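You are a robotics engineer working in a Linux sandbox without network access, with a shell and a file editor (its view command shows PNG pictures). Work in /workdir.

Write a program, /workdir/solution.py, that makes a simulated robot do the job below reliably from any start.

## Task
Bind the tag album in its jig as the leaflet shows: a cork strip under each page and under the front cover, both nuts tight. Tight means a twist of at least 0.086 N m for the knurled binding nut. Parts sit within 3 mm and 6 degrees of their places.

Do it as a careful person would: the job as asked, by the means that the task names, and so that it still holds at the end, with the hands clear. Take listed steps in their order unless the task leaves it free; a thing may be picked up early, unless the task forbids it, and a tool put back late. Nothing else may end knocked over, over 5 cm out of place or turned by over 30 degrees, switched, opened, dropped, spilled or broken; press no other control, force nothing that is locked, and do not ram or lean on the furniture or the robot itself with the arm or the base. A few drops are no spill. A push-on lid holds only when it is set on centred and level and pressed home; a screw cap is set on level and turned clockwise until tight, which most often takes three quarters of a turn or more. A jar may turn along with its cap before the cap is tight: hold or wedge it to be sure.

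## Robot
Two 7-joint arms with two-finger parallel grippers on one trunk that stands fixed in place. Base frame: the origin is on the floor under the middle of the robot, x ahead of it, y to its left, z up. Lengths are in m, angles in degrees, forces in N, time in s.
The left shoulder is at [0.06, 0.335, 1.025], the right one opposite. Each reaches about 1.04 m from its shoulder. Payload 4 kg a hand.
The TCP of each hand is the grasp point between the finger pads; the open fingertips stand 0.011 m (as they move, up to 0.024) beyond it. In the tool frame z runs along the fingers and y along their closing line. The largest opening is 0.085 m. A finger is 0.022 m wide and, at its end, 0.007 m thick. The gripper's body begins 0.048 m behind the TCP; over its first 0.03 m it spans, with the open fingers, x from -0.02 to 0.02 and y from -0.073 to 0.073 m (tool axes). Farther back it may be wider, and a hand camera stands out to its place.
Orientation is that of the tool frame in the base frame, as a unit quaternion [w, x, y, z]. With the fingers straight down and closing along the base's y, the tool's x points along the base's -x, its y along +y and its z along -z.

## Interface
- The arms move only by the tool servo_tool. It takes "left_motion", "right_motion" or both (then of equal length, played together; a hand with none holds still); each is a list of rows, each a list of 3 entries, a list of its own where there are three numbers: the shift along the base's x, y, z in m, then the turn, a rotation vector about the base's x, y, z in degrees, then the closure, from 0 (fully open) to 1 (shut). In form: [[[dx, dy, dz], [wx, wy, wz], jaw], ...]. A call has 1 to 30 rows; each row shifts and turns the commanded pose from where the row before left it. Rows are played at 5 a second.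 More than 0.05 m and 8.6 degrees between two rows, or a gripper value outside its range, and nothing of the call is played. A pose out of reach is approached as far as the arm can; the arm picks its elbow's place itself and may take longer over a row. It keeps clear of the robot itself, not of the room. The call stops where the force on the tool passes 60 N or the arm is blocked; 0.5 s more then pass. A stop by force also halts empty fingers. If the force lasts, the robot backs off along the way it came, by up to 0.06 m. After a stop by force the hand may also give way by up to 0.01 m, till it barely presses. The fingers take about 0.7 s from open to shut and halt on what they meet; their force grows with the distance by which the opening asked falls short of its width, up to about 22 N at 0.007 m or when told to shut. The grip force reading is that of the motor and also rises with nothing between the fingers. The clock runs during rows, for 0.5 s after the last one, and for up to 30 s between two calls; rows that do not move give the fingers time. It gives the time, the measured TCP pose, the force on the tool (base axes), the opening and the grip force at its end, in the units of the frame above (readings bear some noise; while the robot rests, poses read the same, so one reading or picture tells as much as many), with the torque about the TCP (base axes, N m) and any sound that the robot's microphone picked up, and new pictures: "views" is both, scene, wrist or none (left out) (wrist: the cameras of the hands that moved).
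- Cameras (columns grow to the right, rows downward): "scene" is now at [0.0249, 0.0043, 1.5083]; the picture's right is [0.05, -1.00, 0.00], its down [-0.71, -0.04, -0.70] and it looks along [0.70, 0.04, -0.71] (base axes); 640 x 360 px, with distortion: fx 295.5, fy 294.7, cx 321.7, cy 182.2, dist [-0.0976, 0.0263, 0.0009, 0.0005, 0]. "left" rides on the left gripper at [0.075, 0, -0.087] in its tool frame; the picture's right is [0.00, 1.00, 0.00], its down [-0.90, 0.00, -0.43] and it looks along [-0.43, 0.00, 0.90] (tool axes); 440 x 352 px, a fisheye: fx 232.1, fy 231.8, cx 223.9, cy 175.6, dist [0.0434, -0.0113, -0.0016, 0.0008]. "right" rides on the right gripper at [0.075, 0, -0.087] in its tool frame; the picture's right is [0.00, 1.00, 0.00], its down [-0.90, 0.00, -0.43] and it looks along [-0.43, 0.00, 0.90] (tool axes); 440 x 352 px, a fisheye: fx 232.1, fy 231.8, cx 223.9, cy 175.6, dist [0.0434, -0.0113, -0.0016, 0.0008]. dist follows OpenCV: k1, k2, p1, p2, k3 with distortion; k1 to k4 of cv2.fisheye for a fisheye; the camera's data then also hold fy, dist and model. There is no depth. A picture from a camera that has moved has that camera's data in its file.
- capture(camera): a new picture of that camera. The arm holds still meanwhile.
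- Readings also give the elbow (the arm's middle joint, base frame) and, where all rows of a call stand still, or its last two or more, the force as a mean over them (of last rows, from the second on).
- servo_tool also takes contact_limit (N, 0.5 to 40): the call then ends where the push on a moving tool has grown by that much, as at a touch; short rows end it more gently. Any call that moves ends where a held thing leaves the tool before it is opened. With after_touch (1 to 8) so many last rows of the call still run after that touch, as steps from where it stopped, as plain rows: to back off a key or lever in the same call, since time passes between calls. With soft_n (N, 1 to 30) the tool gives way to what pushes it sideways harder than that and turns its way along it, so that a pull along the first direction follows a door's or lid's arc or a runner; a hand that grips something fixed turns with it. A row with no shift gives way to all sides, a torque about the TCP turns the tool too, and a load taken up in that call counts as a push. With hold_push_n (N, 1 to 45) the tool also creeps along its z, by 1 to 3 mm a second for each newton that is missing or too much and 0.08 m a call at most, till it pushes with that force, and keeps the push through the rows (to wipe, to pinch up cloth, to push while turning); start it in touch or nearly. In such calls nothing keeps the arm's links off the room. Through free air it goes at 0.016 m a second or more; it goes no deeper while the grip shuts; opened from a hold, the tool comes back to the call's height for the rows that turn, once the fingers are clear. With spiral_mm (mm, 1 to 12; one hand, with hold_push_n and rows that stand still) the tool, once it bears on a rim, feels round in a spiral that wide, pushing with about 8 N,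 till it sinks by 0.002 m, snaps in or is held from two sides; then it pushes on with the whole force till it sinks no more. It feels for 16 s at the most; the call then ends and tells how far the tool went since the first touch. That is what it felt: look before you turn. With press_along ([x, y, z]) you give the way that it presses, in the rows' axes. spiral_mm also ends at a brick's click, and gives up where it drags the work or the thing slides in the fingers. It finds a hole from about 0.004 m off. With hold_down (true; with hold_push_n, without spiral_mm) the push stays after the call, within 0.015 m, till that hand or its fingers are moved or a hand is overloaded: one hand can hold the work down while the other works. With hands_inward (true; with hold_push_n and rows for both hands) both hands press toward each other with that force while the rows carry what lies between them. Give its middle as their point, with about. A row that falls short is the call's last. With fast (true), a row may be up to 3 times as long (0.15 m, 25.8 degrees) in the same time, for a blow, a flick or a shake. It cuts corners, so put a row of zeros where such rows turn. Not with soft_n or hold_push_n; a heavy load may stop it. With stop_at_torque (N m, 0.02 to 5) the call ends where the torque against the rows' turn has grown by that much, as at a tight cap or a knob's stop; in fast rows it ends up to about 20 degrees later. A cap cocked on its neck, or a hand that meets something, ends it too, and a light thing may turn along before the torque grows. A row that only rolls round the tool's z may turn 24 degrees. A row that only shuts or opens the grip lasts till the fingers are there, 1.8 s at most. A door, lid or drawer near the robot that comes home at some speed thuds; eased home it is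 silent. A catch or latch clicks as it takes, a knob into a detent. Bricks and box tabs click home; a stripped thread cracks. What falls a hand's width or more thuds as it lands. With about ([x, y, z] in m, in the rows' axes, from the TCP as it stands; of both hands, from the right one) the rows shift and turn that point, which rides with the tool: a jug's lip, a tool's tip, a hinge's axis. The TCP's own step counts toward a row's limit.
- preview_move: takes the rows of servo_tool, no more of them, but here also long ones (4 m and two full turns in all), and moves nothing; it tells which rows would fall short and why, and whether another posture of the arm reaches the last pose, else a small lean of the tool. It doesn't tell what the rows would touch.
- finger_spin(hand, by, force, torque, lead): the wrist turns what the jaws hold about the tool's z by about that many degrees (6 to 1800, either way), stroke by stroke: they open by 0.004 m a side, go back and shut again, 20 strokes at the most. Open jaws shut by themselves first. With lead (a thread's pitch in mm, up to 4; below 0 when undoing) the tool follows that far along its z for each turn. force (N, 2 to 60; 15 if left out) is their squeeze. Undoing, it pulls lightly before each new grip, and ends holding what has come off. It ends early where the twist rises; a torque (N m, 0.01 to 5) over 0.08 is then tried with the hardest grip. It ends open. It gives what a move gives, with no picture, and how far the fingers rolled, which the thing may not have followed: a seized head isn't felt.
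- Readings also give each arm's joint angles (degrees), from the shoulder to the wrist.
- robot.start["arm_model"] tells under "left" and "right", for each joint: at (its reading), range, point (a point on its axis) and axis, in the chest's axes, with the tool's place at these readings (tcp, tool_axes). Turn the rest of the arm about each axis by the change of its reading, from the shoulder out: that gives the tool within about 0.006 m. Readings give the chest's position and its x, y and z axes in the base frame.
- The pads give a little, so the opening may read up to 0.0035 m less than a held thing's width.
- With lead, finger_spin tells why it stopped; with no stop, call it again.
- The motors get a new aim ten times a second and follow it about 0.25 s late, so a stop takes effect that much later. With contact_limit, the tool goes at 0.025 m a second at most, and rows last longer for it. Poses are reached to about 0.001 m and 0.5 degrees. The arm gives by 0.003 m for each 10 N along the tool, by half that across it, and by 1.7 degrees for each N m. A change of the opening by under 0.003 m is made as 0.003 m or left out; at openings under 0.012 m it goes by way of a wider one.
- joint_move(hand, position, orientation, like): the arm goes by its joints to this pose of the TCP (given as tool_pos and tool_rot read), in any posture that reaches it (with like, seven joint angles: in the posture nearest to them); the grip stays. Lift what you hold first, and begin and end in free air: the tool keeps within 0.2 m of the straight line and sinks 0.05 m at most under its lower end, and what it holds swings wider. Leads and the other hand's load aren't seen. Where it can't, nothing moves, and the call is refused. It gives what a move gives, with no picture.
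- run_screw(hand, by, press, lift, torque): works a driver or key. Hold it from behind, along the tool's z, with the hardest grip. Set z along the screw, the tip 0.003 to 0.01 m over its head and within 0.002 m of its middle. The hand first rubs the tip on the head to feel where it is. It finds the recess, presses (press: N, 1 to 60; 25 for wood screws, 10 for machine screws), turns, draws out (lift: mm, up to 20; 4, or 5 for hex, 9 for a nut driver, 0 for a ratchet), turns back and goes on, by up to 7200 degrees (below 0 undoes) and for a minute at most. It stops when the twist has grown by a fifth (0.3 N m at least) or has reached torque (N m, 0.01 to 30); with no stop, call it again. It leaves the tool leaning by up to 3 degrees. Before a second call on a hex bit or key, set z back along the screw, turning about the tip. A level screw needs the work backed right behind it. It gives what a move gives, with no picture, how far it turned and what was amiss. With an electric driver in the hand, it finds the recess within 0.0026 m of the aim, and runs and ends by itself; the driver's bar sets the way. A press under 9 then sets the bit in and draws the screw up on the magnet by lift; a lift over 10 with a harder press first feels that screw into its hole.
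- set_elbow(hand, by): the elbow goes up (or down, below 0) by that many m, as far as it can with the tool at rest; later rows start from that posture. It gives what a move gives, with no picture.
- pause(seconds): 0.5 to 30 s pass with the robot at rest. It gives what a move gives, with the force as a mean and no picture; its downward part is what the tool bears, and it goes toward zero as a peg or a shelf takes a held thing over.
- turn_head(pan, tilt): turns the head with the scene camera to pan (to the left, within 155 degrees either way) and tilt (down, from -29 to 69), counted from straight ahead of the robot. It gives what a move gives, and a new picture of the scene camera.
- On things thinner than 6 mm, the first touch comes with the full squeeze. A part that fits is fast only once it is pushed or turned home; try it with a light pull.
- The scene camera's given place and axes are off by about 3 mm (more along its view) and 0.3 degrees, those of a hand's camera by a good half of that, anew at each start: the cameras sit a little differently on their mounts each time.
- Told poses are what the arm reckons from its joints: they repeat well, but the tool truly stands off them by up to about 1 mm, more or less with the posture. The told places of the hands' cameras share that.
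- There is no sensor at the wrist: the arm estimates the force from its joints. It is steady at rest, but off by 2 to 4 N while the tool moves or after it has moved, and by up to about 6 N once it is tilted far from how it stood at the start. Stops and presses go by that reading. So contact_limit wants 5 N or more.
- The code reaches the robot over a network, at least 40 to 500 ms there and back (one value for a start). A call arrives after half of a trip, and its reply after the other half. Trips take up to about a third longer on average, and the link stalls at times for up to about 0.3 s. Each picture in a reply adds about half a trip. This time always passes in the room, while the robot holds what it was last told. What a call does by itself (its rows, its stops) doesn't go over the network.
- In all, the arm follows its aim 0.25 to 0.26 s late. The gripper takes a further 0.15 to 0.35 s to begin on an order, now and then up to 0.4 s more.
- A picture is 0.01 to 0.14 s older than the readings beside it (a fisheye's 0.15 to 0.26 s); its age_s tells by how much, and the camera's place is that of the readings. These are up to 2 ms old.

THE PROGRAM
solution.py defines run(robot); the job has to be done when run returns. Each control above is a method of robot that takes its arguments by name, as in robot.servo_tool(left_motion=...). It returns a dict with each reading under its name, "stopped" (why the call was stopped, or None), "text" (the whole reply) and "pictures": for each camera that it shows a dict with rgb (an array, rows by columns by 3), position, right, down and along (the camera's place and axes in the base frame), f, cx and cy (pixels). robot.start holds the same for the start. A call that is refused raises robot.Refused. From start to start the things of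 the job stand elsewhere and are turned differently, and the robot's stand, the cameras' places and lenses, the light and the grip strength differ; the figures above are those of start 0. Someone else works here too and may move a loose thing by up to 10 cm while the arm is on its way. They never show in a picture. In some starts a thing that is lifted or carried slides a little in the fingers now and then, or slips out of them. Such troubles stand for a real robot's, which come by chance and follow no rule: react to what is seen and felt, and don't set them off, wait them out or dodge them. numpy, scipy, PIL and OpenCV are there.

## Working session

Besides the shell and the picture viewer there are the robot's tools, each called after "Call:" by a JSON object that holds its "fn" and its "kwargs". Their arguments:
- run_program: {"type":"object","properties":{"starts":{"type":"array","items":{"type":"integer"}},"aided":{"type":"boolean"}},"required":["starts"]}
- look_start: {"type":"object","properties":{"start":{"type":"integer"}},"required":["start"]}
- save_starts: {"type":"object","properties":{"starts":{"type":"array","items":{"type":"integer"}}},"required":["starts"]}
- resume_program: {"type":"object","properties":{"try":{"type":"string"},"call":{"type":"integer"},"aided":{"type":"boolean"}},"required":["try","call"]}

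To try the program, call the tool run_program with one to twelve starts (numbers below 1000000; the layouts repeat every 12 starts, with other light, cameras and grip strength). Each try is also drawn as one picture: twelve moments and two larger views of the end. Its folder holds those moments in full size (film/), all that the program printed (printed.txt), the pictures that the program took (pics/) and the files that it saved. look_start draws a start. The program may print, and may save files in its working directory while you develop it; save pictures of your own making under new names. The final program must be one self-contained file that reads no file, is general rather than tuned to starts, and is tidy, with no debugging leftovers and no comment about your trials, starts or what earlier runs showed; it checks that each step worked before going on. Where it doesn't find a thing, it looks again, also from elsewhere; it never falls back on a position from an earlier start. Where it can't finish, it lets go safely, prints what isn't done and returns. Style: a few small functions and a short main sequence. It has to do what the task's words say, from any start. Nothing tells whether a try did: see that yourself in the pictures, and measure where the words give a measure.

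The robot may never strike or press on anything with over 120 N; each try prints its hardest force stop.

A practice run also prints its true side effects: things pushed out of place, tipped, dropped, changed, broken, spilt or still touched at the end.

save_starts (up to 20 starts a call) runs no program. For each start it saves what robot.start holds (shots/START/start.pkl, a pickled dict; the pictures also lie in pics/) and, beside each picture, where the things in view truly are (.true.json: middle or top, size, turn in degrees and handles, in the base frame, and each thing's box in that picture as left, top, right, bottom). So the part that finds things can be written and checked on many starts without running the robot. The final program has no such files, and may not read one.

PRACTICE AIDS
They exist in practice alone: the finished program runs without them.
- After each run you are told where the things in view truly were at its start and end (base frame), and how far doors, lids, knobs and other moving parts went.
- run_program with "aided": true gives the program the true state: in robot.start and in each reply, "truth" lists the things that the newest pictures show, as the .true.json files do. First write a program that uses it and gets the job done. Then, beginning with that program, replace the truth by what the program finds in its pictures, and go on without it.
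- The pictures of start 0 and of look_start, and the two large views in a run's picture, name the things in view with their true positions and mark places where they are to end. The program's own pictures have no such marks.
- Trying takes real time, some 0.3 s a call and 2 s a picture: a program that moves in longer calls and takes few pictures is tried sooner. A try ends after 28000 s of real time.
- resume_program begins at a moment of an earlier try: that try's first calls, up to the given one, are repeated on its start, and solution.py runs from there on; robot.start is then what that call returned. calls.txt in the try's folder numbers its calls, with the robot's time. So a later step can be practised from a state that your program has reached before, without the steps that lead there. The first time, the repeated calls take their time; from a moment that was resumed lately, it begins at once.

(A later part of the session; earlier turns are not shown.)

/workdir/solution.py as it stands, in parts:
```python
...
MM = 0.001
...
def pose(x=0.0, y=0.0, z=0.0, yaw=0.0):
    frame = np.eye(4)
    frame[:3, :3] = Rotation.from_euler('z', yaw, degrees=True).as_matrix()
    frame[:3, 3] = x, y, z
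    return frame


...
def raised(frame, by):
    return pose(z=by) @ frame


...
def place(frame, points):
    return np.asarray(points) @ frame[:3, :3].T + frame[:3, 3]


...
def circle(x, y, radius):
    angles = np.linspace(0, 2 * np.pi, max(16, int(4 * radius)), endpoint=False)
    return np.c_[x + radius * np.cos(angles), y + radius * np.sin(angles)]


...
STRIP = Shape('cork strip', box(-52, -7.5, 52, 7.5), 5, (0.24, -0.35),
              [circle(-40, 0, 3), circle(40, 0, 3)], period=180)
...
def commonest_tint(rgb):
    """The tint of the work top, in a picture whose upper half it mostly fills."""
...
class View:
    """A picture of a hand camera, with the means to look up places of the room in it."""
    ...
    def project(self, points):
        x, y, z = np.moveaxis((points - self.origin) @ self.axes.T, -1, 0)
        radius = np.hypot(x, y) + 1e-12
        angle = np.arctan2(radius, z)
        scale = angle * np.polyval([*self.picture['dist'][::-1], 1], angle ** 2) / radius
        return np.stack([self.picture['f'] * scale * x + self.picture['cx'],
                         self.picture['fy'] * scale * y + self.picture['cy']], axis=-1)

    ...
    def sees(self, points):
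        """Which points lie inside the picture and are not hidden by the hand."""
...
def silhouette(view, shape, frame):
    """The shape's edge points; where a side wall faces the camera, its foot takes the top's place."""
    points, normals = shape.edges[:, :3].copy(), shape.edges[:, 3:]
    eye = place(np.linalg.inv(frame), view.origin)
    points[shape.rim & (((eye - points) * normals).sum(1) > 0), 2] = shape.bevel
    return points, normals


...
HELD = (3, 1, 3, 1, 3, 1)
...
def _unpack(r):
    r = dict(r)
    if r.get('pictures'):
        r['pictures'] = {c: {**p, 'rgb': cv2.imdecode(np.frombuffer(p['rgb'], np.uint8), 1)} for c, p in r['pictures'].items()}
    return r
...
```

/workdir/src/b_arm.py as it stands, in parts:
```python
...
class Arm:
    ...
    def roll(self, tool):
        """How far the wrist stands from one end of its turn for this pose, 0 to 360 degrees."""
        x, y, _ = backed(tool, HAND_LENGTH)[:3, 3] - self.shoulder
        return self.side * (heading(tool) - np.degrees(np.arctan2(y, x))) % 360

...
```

```bash
cd /workdir && cat > dev/armerr.py <<'EOF'
import pickle, sys, numpy as np
from scipy.spatial.transform import Rotation as R
log = pickle.load(open(sys.argv[1] + '/log.pkl', 'rb'))
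lo, hi = int(sys.argv[2]), int(sys.argv[3])
prev = log[0][2]
for i, (n, kw, r) in enumerate(log[1:], 1):
    if 'left_tool_pos' not in r: continue
    if n == 'servo_tool' and lo <= i <= hi:
        a = 'left' if 'left_motion' in kw else 'right'
        rows = kw[a + '_motion']
        s = np.sum([x[0] for x in rows], 0) * 1e3
        w = np.sum([x[1] for x in rows], 0)
        d = (np.array(r[a + '_tool_pos']) - prev[a + '_tool_pos']) * 1e3
        q = lambda z: R.from_quat(np.roll(z[a + '_tool_rot'], -1))
        dw = (q(r) * q(prev).inv()).as_rotvec(degrees=True)
        np.set_printoptions(precision=2, suppress=True, linewidth=200)
        print(i, a[0], len(rows), 'ask', s, 'res', d - s, 'askw', w, 'resw', dw - w, 'CL' if 'contact_limit' in kw else '', 'STOP' if r['stopped'] else '')
    prev = r
EOF
python3 dev/armerr.py runs/011_start8 157 190; python3 dev/armerr.py runs/011_start8 405 450; python3 - <<'EOF'
import pickle
log = pickle.load(open('/workdir/runs/011_start8/log.pkl', 'rb'))
print(log[416][2]['text'])
EOF
```

```text
158 l 1 ask [ -0.6    0.96 -19.44] res [ 0.8  -0.16  0.84] askw [-0.11 -0.   -0.19] resw [-0.34 -0.   -0.38]  
159 l 4 ask [ -0.8    0.16 -12.84] res [-1.   -0.46 -1.36] askw [0.34 0.   0.38] resw [0.34 0.11 0.31] CL 
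160 l 1 ask [1.   0.46 1.36] res [0.4  0.64 0.44] askw [-0.34 -0.12 -0.31] resw [-0.23  0.11 -0.15]  
161 l 1 ask [-0.4  -0.64 -0.44] res [0.4  0.54 0.54] askw [ 0.23 -0.11  0.15] resw [-0.23 -0.   -0.15]  
162 l 1 ask [-0.4  -0.54 -0.54] res [-0.4  -0.36 -0.56] askw [0.23 0.   0.15] resw [0.34 0.12 0.31]  
163 l 1 ask [0.4  0.36 0.56] res [ 0.1  -0.26  0.84] askw [-0.34 -0.12 -0.31] resw [ 0.   -0.34 -0.04]  
164 l 1 ask [0. 0. 0.] res [-0.1 -0.1 -0.9] askw [0 0 0] resw [ 0.    0.11 -0.11]  
165 l 2 ask [-0.    0.36 12.06] res [-0.2   0.44  0.44] askw [-0.    0.23  0.15] resw [ 0.   -0.34 -0.15]  
166 l 2 ask [ 0.2  -0.44 35.56] res [ 0.2  -0.16  0.24] askw [-0.    0.34  0.15] resw [-0.    0.23  0.31]  
167 l 12 ask [ -80.79 -323.11   -2.3 ] res [ 0.49  1.11 -0.7 ] askw [ 0.15 -0.15 89.15] resw [ 0.16 -0.03 -0.01]  
170 l 1 ask [-0.23  0.34 -1.42] res [ 0.43 -0.44  0.42] askw [ 0.25 -0.09  0.03] resw [-0.25  0.09 -0.03]  
171 l 1 ask [-0.43  0.44 -0.42] res [-0.17  0.36  0.42] askw [ 0.25 -0.09  0.03] resw [ 0.32 -0.32 -0.03]  
172 l 1 ask [ 0.17 -0.36 -0.42] res [ 0.13  1.26 -0.98] askw [-0.32  0.32  0.03] resw [-0.25  0.25 -0.03]  
173 l 1 ask [-0.13 -1.26  0.98] res [-0.47 -0.84  0.62] askw [ 0.25 -0.25  0.03] resw [0.24 0.25 0.46]  
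174 l 6 ask [ 0.47  0.84 -6.62] res [ 0.63 -0.54 -0.78] askw [-0.24 -0.25 -0.46] resw [-0.01 -0.15 -0.03] CL 
177 l 1 ask [-0.21  0.72 -3.61] res [-0.29  0.18  0.41] askw [0.19 0.47 0.08] resw [-0.19 -0.47 -0.08]  
178 l 1 ask [ 0.29 -0.18 -0.41] res [ 0.21  0.18 -0.59] askw [0.19 0.47 0.08] resw [ 0.22  0.09 -0.08]  
179 l 1 ask [-0.21 -0.18  0.59] res [0.11 0.08 0.41] askw [-0.22 -0.09  0.08] resw [ 0.38  0.09 -0.08]  
180 l 1 ask [-0.11 -0.08 -0.41] res [ 0.41 -0.82 -0.49] askw [-0.38 -0.09  0.08] resw [-0.27  0.1  -0.08]  
181 l 5 ask [-0.41  0.82 -5.51] res [-0.09  0.28  0.51] askw [ 0.27 -0.1   0.08] resw [-0.27  0.1  -0.08] CL 
184 l 5 ask [  0.11  -0.45 -13.54] res [-0.51  0.05  1.04] askw [0.3  0.22 0.15] resw [ 0.11 -0.3   0.33] CL 
185 l 1 ask [0. 0. 0.] res [ 0.1  0.4 -1.4] askw [0 0 0] resw [-0.08  0.41  0.  ]  
186 l 1 ask [ 0.  0. 30.] res [-0.5 -0.5 -0.4] askw [ 0.  0. -0.] resw [ 0.08  0.08 -0.  ]  
187 l 1 ask [ 0.   0.  23.6] res [0.9 0.9 0.3] askw [-0.  0. -0.] resw [-0.08 -0.08  0.  ]  
188 l 1 ask [ -0.29  -1.41 -13.3 ] res [-0.41 -1.09  0.6 ] askw [-0.49 -0.65 -0.23] resw [0.   0.16 0.23]  
405 l 1 ask [0.02 0.8  2.49] res [-0.02  0.   -1.79] askw [ 0.04 -0.05  0.22] resw [-0.04 -0.44  0.27]  
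406 l 1 ask [ 0.02 -0.    1.79] res [0.08 0.3  0.11] askw [ 0.04  0.44 -0.27] resw [-0.05  0.05  0.27]  
407 l 1 ask [-0.08 -0.3  -0.11] res [0.08 0.3  0.11] askw [ 0.04 -0.05 -0.27] resw [-0.04  0.05 -0.22]  
408 l 1 ask [-0.08 -0.3  -0.11] res [-0.62  0.2   0.01] askw [ 0.04 -0.05  0.22] resw [ 0.04 -0.03 -0.38]  
409 l 4 ask [ 0.62 -0.2  -3.81] res [-0.02 -0.5   2.21] askw [-0.04  0.03  0.38] resw [ 0.36 -0.03  0.27] CL 
412 l 1 ask [0.82 0.64 1.44] res [-0.32 -0.74 -2.04] askw [-0.33 -0.18 -0.23] resw [0.01 0.17 0.23]  
413 l 1 ask [0.32 0.74 2.04] res [ 0.28  0.46 -0.44] askw [-0.01 -0.17 -0.23] resw [-0.23  0.25 -0.42]  
414 l 1 ask [-0.28 -0.46  0.44] res [-0.02  0.16  0.86] askw [ 0.23 -0.25  0.42] resw [-0.23 -0.23  0.07]  
415 l 1 ask [ 0.02 -0.16 -0.86] res [-0.12 -0.14 -0.34] askw [ 0.23  0.23 -0.07] resw [ 0.25 -0.23  0.07]  
416 l 3 ask [ 0.12  0.14 -3.46] res [ 0.18 -0.14  3.06] askw [-0.25  0.23 -0.07] resw [0.17 0.34 0.07] CL STOP
419 l 1 ask [-1.63 -0.07  0.95] res [ 0.43  0.17 -0.45] askw [-0.18 -0.31  0.01] resw [ 0.27 -0.25 -0.02]  
420 l 1 ask [-0.43 -0.17  0.45] res [ 0.23 -0.13  0.25] askw [-0.27  0.25  0.01] resw [-0.3   0.15 -0.18]  
421 l 1 ask [-0.23  0.13 -0.25] res [-0.07 -0.43  0.55] askw [ 0.3  -0.14  0.18] resw [ 0.18 -0.01  0.15]  
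422 l 1 ask [ 0.07  0.43 -0.55] res [ 0.03 -0.03  0.15] askw [-0.18  0.01 -0.15] resw [-0.3  -0.02 -0.02]  
423 l 4 ask [-0.03  0.03 -3.95] res [ 0.23 -0.23  2.15] askw [0.3  0.02 0.02] resw [ 0.51 -0.17 -0.01] CL STOP
426 l 1 ask [ 0.33 -0.71  1.01] res [-0.53  0.41 -1.01] askw [ 0.32 -0.18  0.1 ] resw [ 0.17 -0.31  0.39]  
427 l 1 ask [ 0.53 -0.41  1.01] res [-0.13 -0.29  0.19] askw [-0.17  0.31 -0.39] resw [ 0.17  0.34 -0.26]  
428 l 1 ask [ 0.13  0.29 -0.19] res [-0.13 -0.09 -1.01] askw [-0.17 -0.34  0.26] resw [-0.23 -0.23 -0.18]  
429 l 1 ask [0.13 0.09 1.01] res [ 0.17 -0.09  0.29] askw [0.23 0.23 0.18] resw [ 0.25 -0.23  0.39]  
430 l 4 ask [-0.17  0.09 -4.09] res [0.17 0.21 1.49] askw [-0.25  0.23 -0.39] resw [-0.24  0.26 -0.18] CL 
433 l 1 ask [-0.22  0.85  2.4 ] res [-0.28 -0.45 -1.8 ] askw [ 0.22 -0.24  0.14] resw [ 0.03 -0.16 -0.22]  
434 l 1 ask [0.28 0.45 1.8 ] res [-0.38 -0.05  0.2 ] askw [-0.03  0.16  0.22] resw [ 0.03 -0.17  0.27]  
435 l 1 ask [ 0.38  0.05 -0.2 ] res [ 0.52 -0.25  0.7 ] askw [-0.03  0.16 -0.27] resw [-0.06  0.4   0.19]  
436 l 1 ask [-0.52  0.25 -0.7 ] res [ 0.22  0.25 -0.2 ] askw [ 0.06 -0.4  -0.19] resw [-0.05 -0.08 -0.38]  
437 l 4 ask [-0.22 -0.25 -3.6 ] res [ 0.12 -0.15  2.5 ] askw [0.05 0.08 0.38] resw [-0.3  -0.49  0.1 ] CL 
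440 l 1 ask [ 0.41 -0.95  1.37] res [-0.11  0.95 -0.87] askw [ 0.16  0.58 -0.07] resw [0.08 0.48 0.07]  
441 l 1 ask [ 0.11 -0.95  0.87] res [-0.01  0.55 -0.67] askw [-0.08 -0.48 -0.07] resw [ 0.41 -0.17  0.07]  
442 l 1 ask [ 0.01 -0.55  0.67] res [-0.11 -1.35 -1.27] askw [-0.41  0.17 -0.07] resw [ 0.08 -0.01  0.23]  
443 l 1 ask [0.11 1.35 1.27] res [-0.31 -0.55 -0.27] askw [-0.08  0.01 -0.23] resw [ 0.08 -0.01 -0.25]  
444 l 3 ask [ 0.31  0.55 -3.53] res [-0.41  0.55  1.33] askw [-0.08  0.01  0.25] resw [-0.24  0.15 -0.09] CL 
447 l 1 ask [-0.79  0.5   2.28] res [ 0.39 -0.1  -1.28] askw [ 0.21 -0.14  0.07] resw [-0.13  0.05 -0.07]  
448 l 1 ask [-0.39  0.1   1.28] res [-0.01 -0.2   0.32] askw [ 0.13 -0.05  0.07] resw [-0.29  0.05 -0.07]  
449 l 1 ask [ 0.01  0.2  -0.32] res [ 0.19 -0.4   0.22] askw [ 0.29 -0.05  0.07] resw [ 0.44 -0.02 -0.06]  
450 l 1 ask [-0.19  0.4  -0.22] res [ 0.29 -0.4   0.32] askw [-0.44  0.02  0.06] resw [ 0.27 -0.02  0.26]  
clock: 483.3
left_tool_pos: [0.6624, -0.0047, 0.8618]
left_tool_rot: [0.002, 0.7, 0.714, 0.006]
left_ft_force: [0.6, 1.6, 1.4]
left_moment: [-0.1, 0.33, -0.02]
left_finger_gap: 0.056
left_grip_force: 34.4
left_joint angles: [36.1, 63.9, 26.6, 35.5, -23.4, 83.3, -112.1]
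left_elbow: [0.3698, 0.1111, 1.208]
right_tool_pos: [0.5605, -0.3006, 0.9333]
right_tool_rot: [0.001, 0.985, -0.174, 0.001]
right_ft_force: [-0.2, -1.2, 0.5]
right_moment: [0.24, 0.02, -0.12]
right_finger_gap: 0.0852
right_grip_force: 0.0
right_joint angles: [9.8, 31.5, 10.4, 85.4, -5.9, 63.6, -18.3]
right_elbow: [0.2789, -0.298, 1.3829]
left joints allow a turn about the tool's z of: [300.0, -70.0]
chest position: [0.0001, 0.0001, 1.0248]
chest axes: [[1.0, 0.0, 0.0], [0.0, 1.0, 0.0], [0.0, 0.0, 1.0]]
head pan, tilt: [3.4, 43.4]
stopped in row 3 (left hand): the force on the tool changed by as much as was asked; the commanded pose now lies on the row's line, as far along as the tool got
```

```bash
cd /workdir && python3 - <<'EOF'
import pickle, numpy as np
from scipy.spatial.transform import Rotation as R
log = pickle.load(open('/workdir/runs/011_start8/log.pkl', 'rb'))
np.set_printoptions(precision=2, suppress=True, linewidth=200)
for i in range(391, 470):
    n, kw, r = log[i]
    if n != 'servo_tool': continue
    q = R.from_quat(np.roll(r['left_tool_rot'], -1))
    print(i, np.array(r['left_tool_pos'])*1e3, r['left_tool_rot'], r['left_joint angles'], 'CL' if 'contact_limit' in kw else '')
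n, kw, r = log[403]; print(n, r.keys())
n, kw, r = log[404]; print(n, r.keys()); print({k: v for k, v in r['pictures']['left'].items() if k != 'rgb'})
EOF
```

```text
391 [662.3  -4.4 870.9] [0.004, 0.701, 0.713, 0.005] [35.8, 63.3, 25.7, 34.9, -22.5, 84.2, -112.4] 
392 [661.   -4.7 873.4] [0.004, 0.701, 0.713, 0.005] [35.9, 62.9, 25.7, 35.1, -22.4, 84.3, -112.5] 
393 [662.5  -4.8 872.4] [0.004, 0.701, 0.713, -0.001] [35.2, 63.4, 25.3, 34.2, -22.9, 84.8, -112.3] 
394 [662.3  -4.3 871.4] [0.003, 0.698, 0.716, 0.006] [36.1, 63.3, 27.0, 34.9, -23.6, 84.4, -112.6] 
395 [661.4  -5.4 866.3] [0.003, 0.701, 0.713, 0.006] [36.3, 63.4, 26.8, 35.6, -23.5, 83.6, -112.1] CL
398 [661.5  -4.3 862.4] [0.003, 0.701, 0.713, 0.006] [36.3, 63.5, 26.8, 36.4, -23.5, 82.8, -111.8] 
399 [661.4  -5.1 862.6] [0.003, 0.701, 0.713, 0.006] [36.3, 63.6, 26.8, 36.0, -23.5, 83.1, -112.0] 
400 [661.8  -4.6 862.8] [0.007, 0.698, 0.716, 0.003] [36.2, 63.3, 26.6, 36.7, -23.7, 82.5, -112.0] 
401 [662.   -4.3 862.6] [-0.001, 0.702, 0.713, 0.004] [35.9, 64.2, 26.7, 34.5, -23.5, 84.3, -112.0] 
402 [661.4  -5.3 860.2] [0.004, 0.702, 0.712, 0.005] [36.3, 63.7, 26.6, 36.3, -23.5, 82.7, -111.7] CL
405 [661.4  -4.7 860.9] [0.007, 0.699, 0.715, 0.008] [36.7, 63.1, 26.8, 37.7, -23.4, 81.6, -111.9] 
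406 [661.5  -4.4 862.8] [0.004, 0.699, 0.715, 0.005] [36.3, 63.5, 26.7, 36.2, -23.5, 83.0, -112.1] 
407 [661.5  -4.4 862.8] [0.004, 0.702, 0.712, 0.005] [36.2, 63.5, 26.6, 36.2, -23.4, 82.9, -111.6] 
408 [660.8  -4.5 862.7] [0.004, 0.703, 0.711, 0.006] [36.4, 63.3, 26.6, 36.6, -23.4, 82.7, -111.5] 
409 [661.4  -5.2 861.1] [0.002, 0.699, 0.715, 0.008] [36.5, 63.8, 26.8, 35.8, -23.3, 83.1, -112.4] CL
412 [661.9  -5.3 860.5] [0.004, 0.699, 0.715, 0.006] [36.3, 63.6, 26.7, 36.3, -23.5, 82.6, -112.2] 
413 [662.5  -4.1 862.1] [0.005, 0.703, 0.711, 0.004] [36.1, 63.6, 26.5, 36.1, -23.5, 82.8, -111.5] 
414 [662.2  -4.4 863.4] [0.008, 0.7, 0.714, 0.007] [36.5, 63.0, 26.7, 37.2, -23.4, 82.0, -111.8] 
415 [662.1  -4.7 862.2] [0.005, 0.7, 0.714, 0.01] [36.6, 63.4, 26.8, 36.6, -23.2, 82.4, -112.1] 
416 [662.4  -4.7 861.8] [0.002, 0.7, 0.714, 0.006] [36.1, 63.9, 26.6, 35.5, -23.4, 83.3, -112.1] CL
419 [661.2  -4.6 862.3] [0.005, 0.7, 0.714, 0.01] [36.7, 63.2, 26.8, 37.1, -23.1, 82.2, -112.0] 
420 [661.   -4.9 863. ] [0.006, 0.701, 0.713, 0.004] [36.3, 63.1, 26.4, 36.9, -23.5, 82.4, -111.7] 
421 [660.7  -5.2 863.3] [0.004, 0.699, 0.715, 0.008] [36.6, 63.3, 26.8, 36.6, -23.2, 82.7, -112.3] 
422 [660.8  -4.8 862.9] [0.007, 0.7, 0.714, 0.005] [36.5, 62.8, 26.5, 37.7, -23.4, 81.7, -111.7] 
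423 [661.   -5.  861.1] [0.003, 0.7, 0.714, 0.011] [36.8, 63.3, 26.8, 37.1, -23.0, 82.1, -112.1] CL
426 [661.   -4.8 861.5] [0.005, 0.698, 0.716, 0.011] [36.8, 63.2, 26.9, 37.3, -23.0, 82.0, -112.3] 
427 [661.4  -5.5 862.7] [0.001, 0.702, 0.712, 0.007] [36.4, 63.8, 26.6, 35.6, -23.1, 83.4, -112.2] 
428 [661.4  -5.3 861.5] [0.007, 0.702, 0.713, 0.008] [36.6, 63.1, 26.5, 37.5, -23.2, 81.7, -111.7] 
429 [661.7  -5.3 862.8] [0.004, 0.698, 0.716, 0.011] [36.7, 63.4, 26.9, 36.5, -23.0, 82.5, -112.5] 
430 [661.7  -5.  860.2] [0.004, 0.702, 0.713, 0.005] [36.2, 63.6, 26.3, 36.5, -23.3, 82.5, -111.7] CL
433 [661.3  -4.6 860.7] [0.005, 0.702, 0.712, 0.009] [36.6, 63.3, 26.6, 37.2, -23.0, 82.0, -111.7] 
434 [661.2  -4.2 862.7] [0.005, 0.699, 0.715, 0.009] [36.6, 63.2, 26.7, 37.0, -23.1, 82.3, -112.2] 
435 [662.1  -4.4 863.2] [0.002, 0.7, 0.715, 0.005] [36.0, 63.7, 26.4, 35.5, -23.3, 83.5, -112.2] 
436 [661.8  -3.9 862.3] [0.005, 0.703, 0.711, 0.008] [36.5, 63.1, 26.5, 37.1, -23.0, 82.1, -111.4] 
437 [661.7  -4.3 861.2] [0.009, 0.7, 0.714, 0.009] [36.7, 62.8, 26.5, 38.1, -23.1, 81.1, -111.7] CL
440 [661.9  -4.4 861.7] [0.001, 0.7, 0.714, 0.004] [35.9, 63.9, 26.3, 35.3, -23.3, 83.6, -112.2] 
441 [662.   -4.8 861.9] [0.003, 0.7, 0.714, 0.01] [36.5, 63.6, 26.6, 36.0, -23.0, 82.9, -112.4] 
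442 [661.9  -6.7 861.3] [0.004, 0.699, 0.715, 0.007] [36.4, 63.7, 26.5, 35.9, -23.2, 82.9, -112.5] 
443 [661.7  -5.9 862.3] [0.004, 0.702, 0.712, 0.007] [36.3, 63.5, 26.4, 36.1, -23.1, 82.8, -111.9] 
444 [661.6  -4.8 860.1] [0.005, 0.701, 0.713, 0.004] [36.2, 63.5, 26.2, 36.7, -23.3, 82.3, -111.8] CL
447 [661.2  -4.3 861.1] [0.005, 0.701, 0.713, 0.005] [36.3, 63.3, 26.3, 36.9, -23.2, 82.3, -111.8] 
448 [660.8  -4.4 862.7] [0.006, 0.701, 0.713, 0.004] [36.3, 63.1, 26.3, 37.1, -23.2, 82.2, -111.8] 
449 [661.   -4.6 862.6] [0.002, 0.701, 0.713, 0.009] [36.4, 63.4, 26.5, 36.3, -22.9, 82.8, -112.1] 
450 [661.1  -4.6 862.7] [0.003, 0.699, 0.715, 0.008] [36.5, 63.3, 26.5, 36.6, -23.0, 82.6, -112.3] 
451 [660.9  -4.2 861.2] [0.009, 0.701, 0.713, 0.006] [36.5, 62.7, 26.3, 38.3, -23.1, 81.1, -111.5] CL
454 [660.9  -4.4 861.2] [0.004, 0.7, 0.714, 0.007] [36.4, 63.3, 26.4, 36.8, -23.0, 82.4, -112.1] 
455 [660.9  -4.6 861.4] [0.002, 0.699, 0.715, 0.006] [36.3, 63.5, 26.4, 36.3, -23.0, 82.8, -112.4] 
456 [660.1  -5.  862.4] [0.005, 0.702, 0.712, 0.005] [36.3, 63.1, 26.1, 37.2, -23.1, 82.2, -111.6] 
457 [661.2  -6.6 861.9] [0.006, 0.7, 0.714, 0.004] [36.3, 63.4, 26.2, 36.4, -23.2, 82.6, -112.2] 
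458 [661.1  -5.1 861.4] [0.006, 0.7, 0.714, 0.006] [36.4, 63.2, 26.3, 37.1, -23.1, 82.1, -112.0] CL
461 [661.8  -4.4 861.4] [0.005, 0.701, 0.713, 0.006] [36.2, 63.3, 26.2, 36.8, -23.1, 82.3, -111.9] 
462 [661.8  -4.1 861.7] [0.004, 0.702, 0.713, 0.007] [36.3, 63.4, 26.3, 36.5, -22.9, 82.6, -111.9] 
463 [661.9  -3.7 861.7] [0.003, 0.702, 0.713, 0.008] [36.2, 63.5, 26.3, 36.3, -22.9, 82.8, -111.9] 
464 [662.   -3.6 861.9] [0.002, 0.7, 0.714, 0.006] [36.1, 63.6, 26.3, 36.0, -23.0, 83.0, -112.1] 
465 [661.9  -3.6 861.3] [0.005, 0.7, 0.714, 0.006] [36.2, 63.2, 26.2, 37.0, -23.1, 82.1, -111.9] CL
468 [662.9  -4.  861.6] [0.004, 0.7, 0.714, 0.006] [36.0, 63.6, 26.2, 36.0, -23.0, 82.8, -112.1] 
469 [662.8  -4.2 861.8] [0.003, 0.699, 0.715, 0.007] [36.1, 63.7, 26.3, 35.7, -23.0, 83.1, -112.4] 
pause dict_keys(['stopped', 'text', 'clock', 'left_tool_pos', 'left_tool_rot', 'left_ft_force', 'left_mean force', 'left_moment', 'left_finger_gap', 'left_grip_force', 'left_joint angles', 'left_elbow', 'right_tool_pos', 'right_tool_rot', 'right_ft_force', 'right_mean force', 'right_moment', 'right_finger_gap', 'right_grip_force', 'right_joint angles', 'right_elbow', 'chest position', 'chest axes', 'head pan, tilt', 'truth', 'pictures'])
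capture dict_keys(['stopped', 'text', 'taken', 'truth', 'pictures'])
{'position': array([0.66, 0.07, 0.95]), 'right': array([1.  , 0.01, 0.01]), 'down': array([ 0.01, -0.9 ,  0.43]), 'along': array([ 0.02, -0.43, -0.9 ]), 'f': 232.1, 'cx': 223.9, 'cy': 175.6, 'fy': 231.8, 'dist': array([ 0.04, -0.01, -0.  ,  0.  ]), 'model': 'fisheye', 'age_s': 0.177}
```

```bash
cd /workdir && python3 - <<'EOF'
import pickle, numpy as np
from scipy.spatial.transform import Rotation as R
log = pickle.load(open('/workdir/runs/011_start8/log.pkl', 'rb'))
np.set_printoptions(precision=2, suppress=True, linewidth=200)
a='left'
q = lambda z: R.from_quat(np.roll(z[a + '_tool_rot'], -1))
for lo, hi in ((148,190),(248,288)):
  prev=[r for n,k,r in log[:lo] if 'left_tool_pos' in r][-1]
  c=np.array(prev[a+'_tool_pos'])*1e3; cq=q(prev)
  for i in range(lo, hi):
    n, kw, r = log[i]
    if n != 'servo_tool' or a+'_motion' not in kw: continue
    for row in kw[a+'_motion']:
        c=c+np.array(row[0])*1e3; cq=R.from_rotvec(row[1],degrees=True)*cq
    s = np.sum([x[0] for x in kw[a+'_motion']], 0) * 1e3
    w = np.sum([x[1] for x in kw[a+'_motion']], 0)
    print(i, 'ask',s, w, 'cmd', c, 'err', np.array(r[a+'_tool_pos'])*1e3-c, (q(r)*cq.inv()).as_rotvec(degrees=True), 'CL' if 'contact_limit' in kw else '', 'STOP' if r['stopped'] else '')
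EOF
```

```text
150 ask [ 102.75 -304.03  -49.  ] [ 0.08  0.53 69.81] cmd [663.35  -3.83 882.7 ] err [-0.85  0.13  0.5 ] [0.07 0.08 0.38]  
153 ask [ 0.   0.  12.9] [ 0. -0.  0.] cmd [663.35  -3.83 895.6 ] err [-0.45 -0.07  0.2 ] [0.07 0.08 0.38]  
154 ask [ 80.43 321.02  -4.6 ] [ -0.29  -0.07 -89.92] cmd [743.79 317.19 891.  ] err [-0.49  0.41 -0.7 ] [0.15 0.21 0.07]  
155 ask [  0.03  -0.48 -30.99] [-0.07 -0.28  0.31] cmd [743.82 316.71 860.01] err [-0.42  0.49  1.79] [ 0.21 -0.08  0.33]  
158 ask [ -0.6    0.96 -19.44] [-0.11 -0.   -0.19] cmd [743.21 317.67 840.57] err [-0.11  0.23  0.73] [-0.13  0.04 -0.05]  
159 ask [ -0.8    0.16 -12.84] [0.34 0.   0.38] cmd [742.41 317.83 827.72] err [-1.11 -0.23 -0.62] [0.21 0.15 0.26] CL 
160 ask [1.   0.46 1.36] [-0.34 -0.12 -0.31] cmd [743.41 318.29 829.08] err [-0.71  0.41 -0.18] [-0.02  0.27  0.11]  
161 ask [-0.4  -0.64 -0.44] [ 0.23 -0.11  0.15] cmd [743.   317.65 828.64] err [-0.3   0.95  0.36] [-0.25  0.26 -0.04]  
162 ask [-0.4  -0.54 -0.54] [0.23 0.   0.15] cmd [742.6  317.11 828.09] err [-0.7   0.59 -0.19] [0.1  0.38 0.27]  
163 ask [0.4  0.36 0.56] [-0.34 -0.12 -0.31] cmd [742.99 317.47 828.65] err [-0.59  0.33  0.65] [0.1  0.04 0.23]  
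164 ask [0. 0. 0.] [0 0 0] cmd [742.99 317.47 828.65] err [-0.69  0.23 -0.25] [0.1  0.15 0.11]  
165 ask [-0.    0.36 12.06] [-0.    0.23  0.15] cmd [742.99 317.83 840.7 ] err [-0.89  0.67  0.2 ] [ 0.1  -0.19 -0.04]  
166 ask [ 0.2  -0.44 35.56] [-0.    0.34  0.15] cmd [743.19 317.39 876.26] err [-0.69  0.51  0.44] [0.1  0.04 0.27]  
167 ask [ -80.79 -323.11   -2.3 ] [ 0.15 -0.15 89.15] cmd [662.4   -5.72 873.96] err [-0.2   1.62 -0.26] [0.05 0.18 0.26]  
170 ask [-0.23  0.34 -1.42] [ 0.25 -0.09  0.03] cmd [662.17  -5.38 872.53] err [0.23 0.28 0.07] [-0.36  0.27 -0.01]  
171 ask [-0.43  0.44 -0.42] [ 0.25 -0.09  0.03] cmd [661.74  -4.94 872.11] err [0.06 0.64 0.49] [-0.05 -0.05 -0.04]  
172 ask [ 0.17 -0.36 -0.42] [-0.32  0.32  0.03] cmd [661.91  -5.29 871.68] err [ 0.19  1.89 -0.48] [-0.3   0.2  -0.06]  
173 ask [-0.13 -1.26  0.98] [ 0.25 -0.25  0.03] cmd [661.79  -6.55 872.66] err [-0.29  1.05  0.14] [-0.06  0.45  0.4 ]  
174 ask [ 0.47  0.84 -6.62] [-0.24 -0.25 -0.46] cmd [662.26  -5.7  866.03] err [ 0.34  0.5  -0.63] [-0.07  0.3   0.37] CL 
177 ask [-0.21  0.72 -3.61] [0.19 0.47 0.08] cmd [662.05  -4.99 862.42] err [-0.45  0.59  0.58] [-0.34 -0.25  0.28]  
178 ask [ 0.29 -0.18 -0.41] [0.19 0.47 0.08] cmd [662.34  -5.17 862.01] err [-0.24  0.77 -0.01] [-0.11 -0.16  0.2 ]  
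179 ask [-0.21 -0.18  0.59] [-0.22 -0.09  0.08] cmd [662.14  -5.35 862.6 ] err [-0.14  0.85  0.4 ] [ 0.27 -0.07  0.11]  
180 ask [-0.11 -0.08 -0.41] [-0.38 -0.09  0.08] cmd [662.03  -5.43 862.19] err [ 0.27  0.03 -0.09] [0.   0.03 0.03]  
181 ask [-0.41  0.82 -5.51] [ 0.27 -0.1   0.08] cmd [661.62  -4.62 856.68] err [0.18 0.32 0.42] [-0.26  0.13 -0.05] CL 
184 ask [  0.11  -0.45 -13.54] [0.3  0.22 0.15] cmd [661.73  -5.06 843.13] err [-0.23  0.46  1.27] [ 0.01 -0.17  0.28] CL 
185 ask [0. 0. 0.] [0 0 0] cmd [661.73  -5.06 843.13] err [-0.13  0.86 -0.13] [-0.07  0.23  0.28]  
186 ask [ 0.  0. 30.] [ 0.  0. -0.] cmd [661.73  -5.06 873.13] err [-0.63  0.36 -0.53] [0.01 0.31 0.28]  
187 ask [ 0.   0.  23.6] [-0.  0. -0.] cmd [661.73  -5.06 896.73] err [ 0.27  1.26 -0.23] [-0.07  0.23  0.28]  
188 ask [ -0.29  -1.41 -13.3 ] [-0.49 -0.65 -0.23] cmd [661.44  -6.47 883.43] err [-0.14  0.17  0.37] [-0.07  0.4   0.51]  
250 ask [ 102.89 -301.91  -48.5 ] [ 0.3   0.46 70.49] cmd [662.19  -2.91 882.4 ] err [-0.29 -0.29  0.  ] [0.38 0.13 0.11]  
253 ask [ 0.  0. 14.] [-0.  0. -0.] cmd [662.19  -2.91 896.4 ] err [-0.29  0.51 -0.7 ] [0.22 0.13 0.03]  
254 ask [ 78.9  151.74  -4.5 ] [ -0.05  -0.66 -90.36] cmd [741.09 148.83 891.9 ] err [-0.29  0.07 -0.7 ] [0.1  0.16 0.07]  
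255 ask [  3.86  -0.61 -34.25] [ 0.03 -0.38 -0.04] cmd [744.95 148.21 857.65] err [-0.25 -0.41 -0.45] [0.18 0.19 0.11]  
258 ask [ -1.44  -0.17 -16.74] [0.34 0.8  0.19] cmd [743.51 148.04 840.9 ] err [ 0.09  0.16 -0.8 ] [ 0.18  0.08 -0.08]  
259 ask [ -0.14  -0.27 -11.64] [-0.11 -0.    0.19] cmd [743.36 147.77 829.26] err [ 0.14 -0.47 -0.46] [ 0.3   0.08 -0.27] CL 
260 ask [-0.04  0.63 -0.34] [-0.11 -0.    0.19] cmd [743.32 148.39 828.91] err [ 0.28  0.01 -0.21] [-0.05 -0.04  0.  ]  
261 ask [-0.14 -0.47 -0.24] [ 0.34  0.12 -0.27] cmd [743.17 147.92 828.67] err [ 0.13  0.08 -0.07] [ 0.07 -0.04 -0.19]  
262 ask [0. 0. 0.] [0 0 0] cmd [743.17 147.92 828.67] err [ 0.13 -0.02  0.23] [ 0.07 -0.15 -0.19]  
263 ask [ 0.16  0.03 11.56] [-0.11  0.11  0.19] cmd [743.33 147.95 840.23] err [ 0.37  0.05 -0.93] [0.18 0.31 0.08]  
264 ask [-4.1   0.98 37.16] [-0.11 -0.46 -0.27] cmd [739.23 148.93 877.38] err [-0.03 -0.03 -0.28] [ 0.18  0.08 -0.33]  
265 ask [ -77.98 -153.78   -2.2 ] [-0.15  0.15 90.56] cmd [661.24  -4.85 875.18] err [ 0.66  1.25 -0.28] [ 0.    0.1  -0.18]  
268 ask [-0.2   0.56 -1.76] [0.07 0.29 0.3 ] cmd [661.04  -4.3  873.43] err [ 0.56  0.4  -0.03] [-0.07 -0.19 -0.16]  
269 ask [-0.1  -0.44 -0.86] [-0.01  0.21 -0.18] cmd [660.94  -4.74 872.57] err [ 0.16  0.24 -0.27] [-0.15  0.01  0.03]  
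270 ask [0.4  0.16 0.24] [ 0.07 -0.2  -0.18] cmd [661.34  -4.58 872.81] err [-0.14  0.08 -0.91] [-0.22  0.2   0.21]  
271 ask [0.3  0.16 0.64] [ 0.07 -0.2  -0.18] cmd [661.64  -4.42 873.45] err [ 0.36  0.22 -0.35] [-0.29 -0.09 -0.09]  
272 ask [-0.5  -0.14 -6.56] [0.07 0.29 0.3 ] cmd [661.14  -4.56 866.9 ] err [ 0.46  0.16 -1.1 ] [0.04 0.19 0.09] CL 
275 ask [ 0.16 -0.09 -3.01] [-0.26 -0.14 -0.16] cmd [661.29  -4.65 863.89] err [ 0.01  0.25 -0.69] [-0.19  0.32  0.25]  
276 ask [ 0.56  0.01 -0.01] [ 0.22 -0.13 -0.16] cmd [661.85  -4.64 863.87] err [ 0.55  0.34 -0.67] [ 0.07 -0.03 -0.08]  
277 ask [-0.54 -0.09 -0.01] [-0.26  0.35  0.33] cmd [661.31  -4.73 863.86] err [ 0.19  0.33 -1.16] [-0.15  0.11  0.09]  
278 ask [0.36 0.01 0.49] [ 0.22 -0.13 -0.16] cmd [661.66  -4.72 864.35] err [-0.06  0.52 -0.55] [-0.38  0.24  0.25]  
279 ask [ 0.26 -0.19 -6.61] [ 0.22 -0.13 -0.16] cmd [661.92  -4.91 857.74] err [-0.32  0.61 -1.04] [-0.11  0.38 -0.08] CL 
282 ask [-0.35 -0.2  -5.64] [-0.16  0.15  0.31] cmd [661.57  -5.1  852.1 ] err [ 0.43  0.6  -0.  ] [-0.12  0.06  0.1 ] CL 
283 ask [0. 0. 0.] [0 0 0] cmd [661.57  -5.1  852.1 ] err [ 0.23  0.4  -1.1 ] [-0.12  0.06  0.18]  
284 ask [ 0.  0. 30.] [-0. -0. -0.] cmd [661.57  -5.1  882.1 ] err [-0.57  0.7  -1.5 ] [-0.03 -0.02  0.18]  
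285 ask [ 0.   0.  15.6] [ 0. -0. -0.] cmd [661.57  -5.1  897.7 ] err [-0.27  0.5  -1.2 ] [-0.12  0.06  0.18]  
286 ask [ -0.08  -0.28 -13.3 ] [-0.24 -0.24 -0.56] cmd [661.49  -5.39 884.4 ] err [-0.19  0.59 -0.8 ] [0.13 0.14 0.01]  
```

```bash
cd /workdir && python3 dev/armerr.py runs/011_start8 488 499; ls runs/011_start8 runs/011_start8/film; python3 - <<'EOF'
import pickle
log = pickle.load(open('/workdir/runs/011_start8/log.pkl', 'rb'))
for i in (496,497,498):
    print(i, log[i][0], log[i][2]['text'][:330].replace('\n',' | '), '...', log[i][2]['text'][-200:].replace('\n',' | '))
EOF
```

```text
489 l 1 ask [-0.79  2.84  1.35] res [-0.81 -0.74 -1.25] askw [0.35 0.47 0.26] resw [-0.44 -0.06 -0.1 ]  
490 l 1 ask [0.81 0.74 1.25] res [-0.21 -0.24 -0.65] askw [0.44 0.06 0.1 ] resw [ 0.13  0.02 -0.1 ]  
491 l 1 ask [0.21 0.24 0.65] res [ 0.29 -0.04 -0.35] askw [-0.13 -0.02  0.1 ] resw [ 0.13  0.02 -0.1 ]  
492 l 1 ask [-0.29  0.04  0.35] res [0.09 0.16 0.45] askw [-0.13 -0.02  0.1 ] resw [-0.04  0.02  0.23]  
493 l 4 ask [-0.09 -0.16 -4.25] res [ 0.39 -0.04  2.35] askw [ 0.04 -0.02 -0.23] resw [-0.2  -0.14  0.23] CL 
496 l 3 ask [ 0.    0.   14.64] res [ 0.1   1.3  -2.24] askw [-0. -0.  0.] resw [ 0.33  0.   -0.32]  
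497 l 12 ask [ 80.87 235.09   2.24] res [-0.87  0.21 -0.24] askw [ -0.11   0.2  -90.65] resw [0.19 0.2  0.09]  
498 l 2 ask [  0.87  -0.21 -39.76] res [0.83 2.41 9.86] askw [-0.23  0.04 -0.08] resw [-0.45 -0.27 -0.03]  
runs/011_start8:
calls.txt
film
film.png
log.pkl
pics
printed.txt
solution.py
trace.txt

runs/011_start8/film:
00_0s.png
01_25s.png
02_59s.png
03_91s.png
04_117s.png
05_147s.png
06_183s.png
07_230s.png
08_286s.png
09_374s.png
10_463s.png
11_554s.png
496 servo_tool clock: 549.8 | left_tool_pos: [0.6621, -0.0024, 0.8737] | left_tool_rot: [0.002, 0.7, 0.714, 0.006] | left_ft_force: [0.9, 1.0, 0.1] | left_moment: [0.12, 0.35, -0.09] | left_finger_gap: 0.056 | left_grip_force: 34.8 | left_joint angles: [35.7, 63.2, 26.0, 34.6, -22.6, 84.8, -112.5] | left_elbow: [0.3689, 0.1151, 1.212] | right_tool_pos: [0.5605, ... 829] | left joints allow a turn about the tool's z of: [300.0, -70.0] | chest position: [0.0001, 0.0001, 1.0248] | chest axes: [[1.0, 0.0, 0.0], [0.0, 1.0, 0.0], [0.0, 0.0, 1.0]] | head pan, tilt: [3.4, 43.4]
497 servo_tool clock: 552.9 | left_tool_pos: [0.7421, 0.2329, 0.8757] | left_tool_rot: [0.003, 1.0, 0.005, 0.001] | left_ft_force: [1.8, 0.6, 0.8] | left_moment: [0.21, 0.34, 0.04] | left_finger_gap: 0.056 | left_grip_force: 35.0 | left_joint angles: [10.2, 63.0, 9.6, 32.7, -8.9, 84.6, -5.6] | left_elbow: [0.4301, 0.2688, 1.2152] | right_tool_pos: [0.5606, -0.3 ... low a turn about the tool's z of: [190.0, -180.0] | chest position: [0.0001, 0.0001, 1.0248] | chest axes: [[1.0, 0.0, 0.0], [0.0, 1.0, 0.0], [0.0, 0.0, 1.0]] | head pan, tilt: [3.4, 43.4] | heard: thud, thud
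498 servo_tool clock: 553.9 | left_tool_pos: [0.7438, 0.2351, 0.8458] | left_tool_rot: [0.009, 1.0, 0.004, 0.003] | left_ft_force: [-2.3, 5.0, 11.9] | left_moment: [-0.1, 0.17, -0.23] | left_finger_gap: 0.0564 | left_grip_force: 35.4 | left_joint angles: [9.8, 64.0, 9.0, 36.0, -9.2, 80.0, -4.8] | left_elbow: [0.4341, 0.271, 1.2079] | right_tool_pos: [0.5602, -0 ...  joints allow a turn about the tool's z of: [190.0, -180.0] | chest position: [-0.0002, 0.0001, 1.0248] | chest axes: [[1.0, 0.0, 0.0003], [0.0, 1.0, 0.0], [-0.0003, 0.0, 1.0]] | head pan, tilt: [3.4, 43.4]
```

```bash
cd /workdir && cat > dev/lg.py <<'EOF'
import sys, pickle
sys.path.insert(0, '/workdir')
import solution as S
from solution import *
def load(run): return pickle.load(open('/workdir/runs/%s/log.pkl' % run, 'rb'))
def first_neutral(log, name):
    for n, k, r in log:
        if n == 'capture' and k['camera'] == name:
            return commonest_tint(S._unpack(r)['pictures'][name]['rgb'])
def view_at(log, i, top, offset=(0, 0, 0)):
    name = log[i][1]['camera']
    pic = S._unpack(log[i][2])['pictures'][name]
    r = log[i - 1][2]
    f = pose(*r[name + '_tool_pos']); f[:3, :3] = Rotation.from_quat(np.roll(r[name + '_tool_rot'], -1)).as_matrix()
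    tool = raised(f, -top)
    origin = pic['position'] - np.array([0, 0, top]) + tool[:3, :3] @ (np.array(offset) * MM)
    return View(pic, origin, tool, r[name + '_finger_gap'], first_neutral(log, name))
def overlay(view, items, zoom=3, crop=None):
    im = cv2.resize(view.picture['rgb'], None, fx=zoom, fy=zoom, interpolation=cv2.INTER_CUBIC)
    for shape, frame, col in items:
        if frame is None: continue
        p, n = silhouette(view, shape, frame); w = place(frame, p)
        for (u, v), s in zip(view.project(w), view.sees(w)):
            if s: cv2.circle(im, (int(round((u + .5) * zoom - .5)), int(round((v + .5) * zoom - .5))), 1, col, -1)
    if crop: im = im[crop[1] * zoom:crop[3] * zoom, crop[0] * zoom:crop[2] * zoom]
    return im
def save(name, im): cv2.imwrite(name, im[..., ::-1])
F_ = S.F_
EOF
cat > dev/t6.py <<'EOF'
from lg import *
import time
log = load('011_start8')
held0 = np.diag([-1., 1, -1, 1]); held0[2, 3] = 0.0242
for i in (126, 133, 140, 212, 219, 226, 233, 240, 310, 317, 324, 342, 361):
    v = view_at(log, i, 0.8017, (2.57, 1.03, -4.62))
    g = v.tool @ held0
    out = []
    for dy in (0, 1.5, -1.5):
        t = time.time()
        f, q = S._fit(v, STRIP, g @ pose(y=dy * MM), (3, 2, 3, 1, 3, 0.3))
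        out.append('q%.2f %s' % (q, F_(f, g)))
    print(i, *out, '%.2f' % (time.time() - t))
v = view_at(log, 212, 0.8017, (2.57, 1.03, -4.62)); g = v.tool @ held0
a = overlay(v, [(STRIP, S._fit(v, STRIP, g, HELD)[0], (255, 0, 0))], 3, (150, 60, 300, 352))
b = overlay(v, [(STRIP, S._fit(v, STRIP, g @ pose(y=1.5 * MM), HELD)[0], (255, 0, 0))], 3, (150, 60, 300, 352))
c = overlay(v, [], 3, (150, 60, 300, 352))
save('/workdir/pics/held.png', np.hstack([a, b, c]))
EOF
cd dev && python3 t6.py
```

```text
126 q0.93 [0.31 1.46 -0.07 | -0.03 -0.09 0.02] q0.92 [0.30 1.48 -0.11 | -0.00 0.02 0.04] q0.82 [0.15 1.32 0.23 | -0.08 0.52 -0.10] 0.01
133 q0.95 [0.23 1.57 0.14 | -0.03 0.35 -0.11] q0.95 [0.27 1.59 0.12 | 0.00 0.30 -0.10] q0.95 [0.20 1.56 0.07 | -0.01 0.58 -0.13] 0.01
140 q0.78 [0.12 1.49 0.72 | -0.06 0.42 -0.04] q0.82 [0.09 1.49 0.82 | -0.03 0.51 -0.05] q0.76 [-0.44 1.26 2.32 | -0.11 1.65 -0.15] 0.01
212 q0.96 [-0.17 1.89 -0.23 | -0.03 0.69 -0.05] q0.96 [-0.16 1.91 -0.28 | 0.01 0.73 -0.04] q0.61 [-0.81 -0.92 1.37 | 0.03 2.09 0.12] 0.01
219 q0.96 [-0.24 1.80 0.25 | -0.07 0.84 -0.13] q0.96 [-0.24 1.82 0.26 | -0.03 0.80 -0.11] q0.55 [-0.24 -0.60 0.14 | 0.00 1.09 -0.03] 0.01
226 q0.95 [-0.36 1.50 0.47 | -0.03 0.98 -0.12] q0.94 [-0.37 1.52 0.49 | -0.02 0.98 -0.11] q0.95 [-0.39 1.50 0.55 | -0.08 1.04 -0.11] 0.01
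233 q0.85 [-0.55 1.67 0.79 | -0.04 1.12 -0.06] q0.88 [-0.55 1.68 0.75 | 0.01 1.09 -0.06] q0.81 [-0.73 1.59 1.17 | -0.10 1.80 -0.08] 0.01
240 q0.87 [-0.48 1.56 0.58 | -0.04 0.42 -0.01] q0.89 [-0.51 1.56 0.60 | -0.00 0.44 0.00] q0.85 [-0.54 1.49 0.70 | -0.08 0.60 -0.08] 0.01
310 q0.94 [0.23 1.80 0.56 | -0.06 0.72 -0.02] q0.94 [0.29 1.83 0.49 | -0.03 0.72 -0.01] q0.52 [-0.00 -1.36 1.35 | -0.02 1.37 -0.01] 0.01
317 q0.94 [-0.09 1.92 0.44 | -0.02 0.76 -0.14] q0.92 [-0.13 1.94 0.54 | 0.02 0.84 -0.12] q0.63 [0.13 -0.90 -0.05 | 0.03 0.44 0.12] 0.01
324 q0.95 [0.36 1.67 0.23 | -0.03 0.65 -0.12] q0.95 [0.35 1.67 0.23 | -0.01 0.69 -0.12] q0.68 [-0.06 -0.75 1.37 | 0.01 1.63 0.05] 0.01
342 q0.87 [-0.11 1.71 0.54 | -0.03 0.90 -0.19] q0.85 [-0.13 1.75 0.66 | 0.00 1.02 -0.13] q0.62 [0.06 -1.16 0.21 | 0.02 0.73 0.15] 0.01
361 q0.80 [-0.41 1.57 0.75 | -0.01 1.22 -0.16] q0.82 [-0.43 1.60 0.77 | 0.01 1.22 -0.17] q0.62 [0.35 -2.32 -1.19 | 0.03 -0.25 -0.06] 0.01
```

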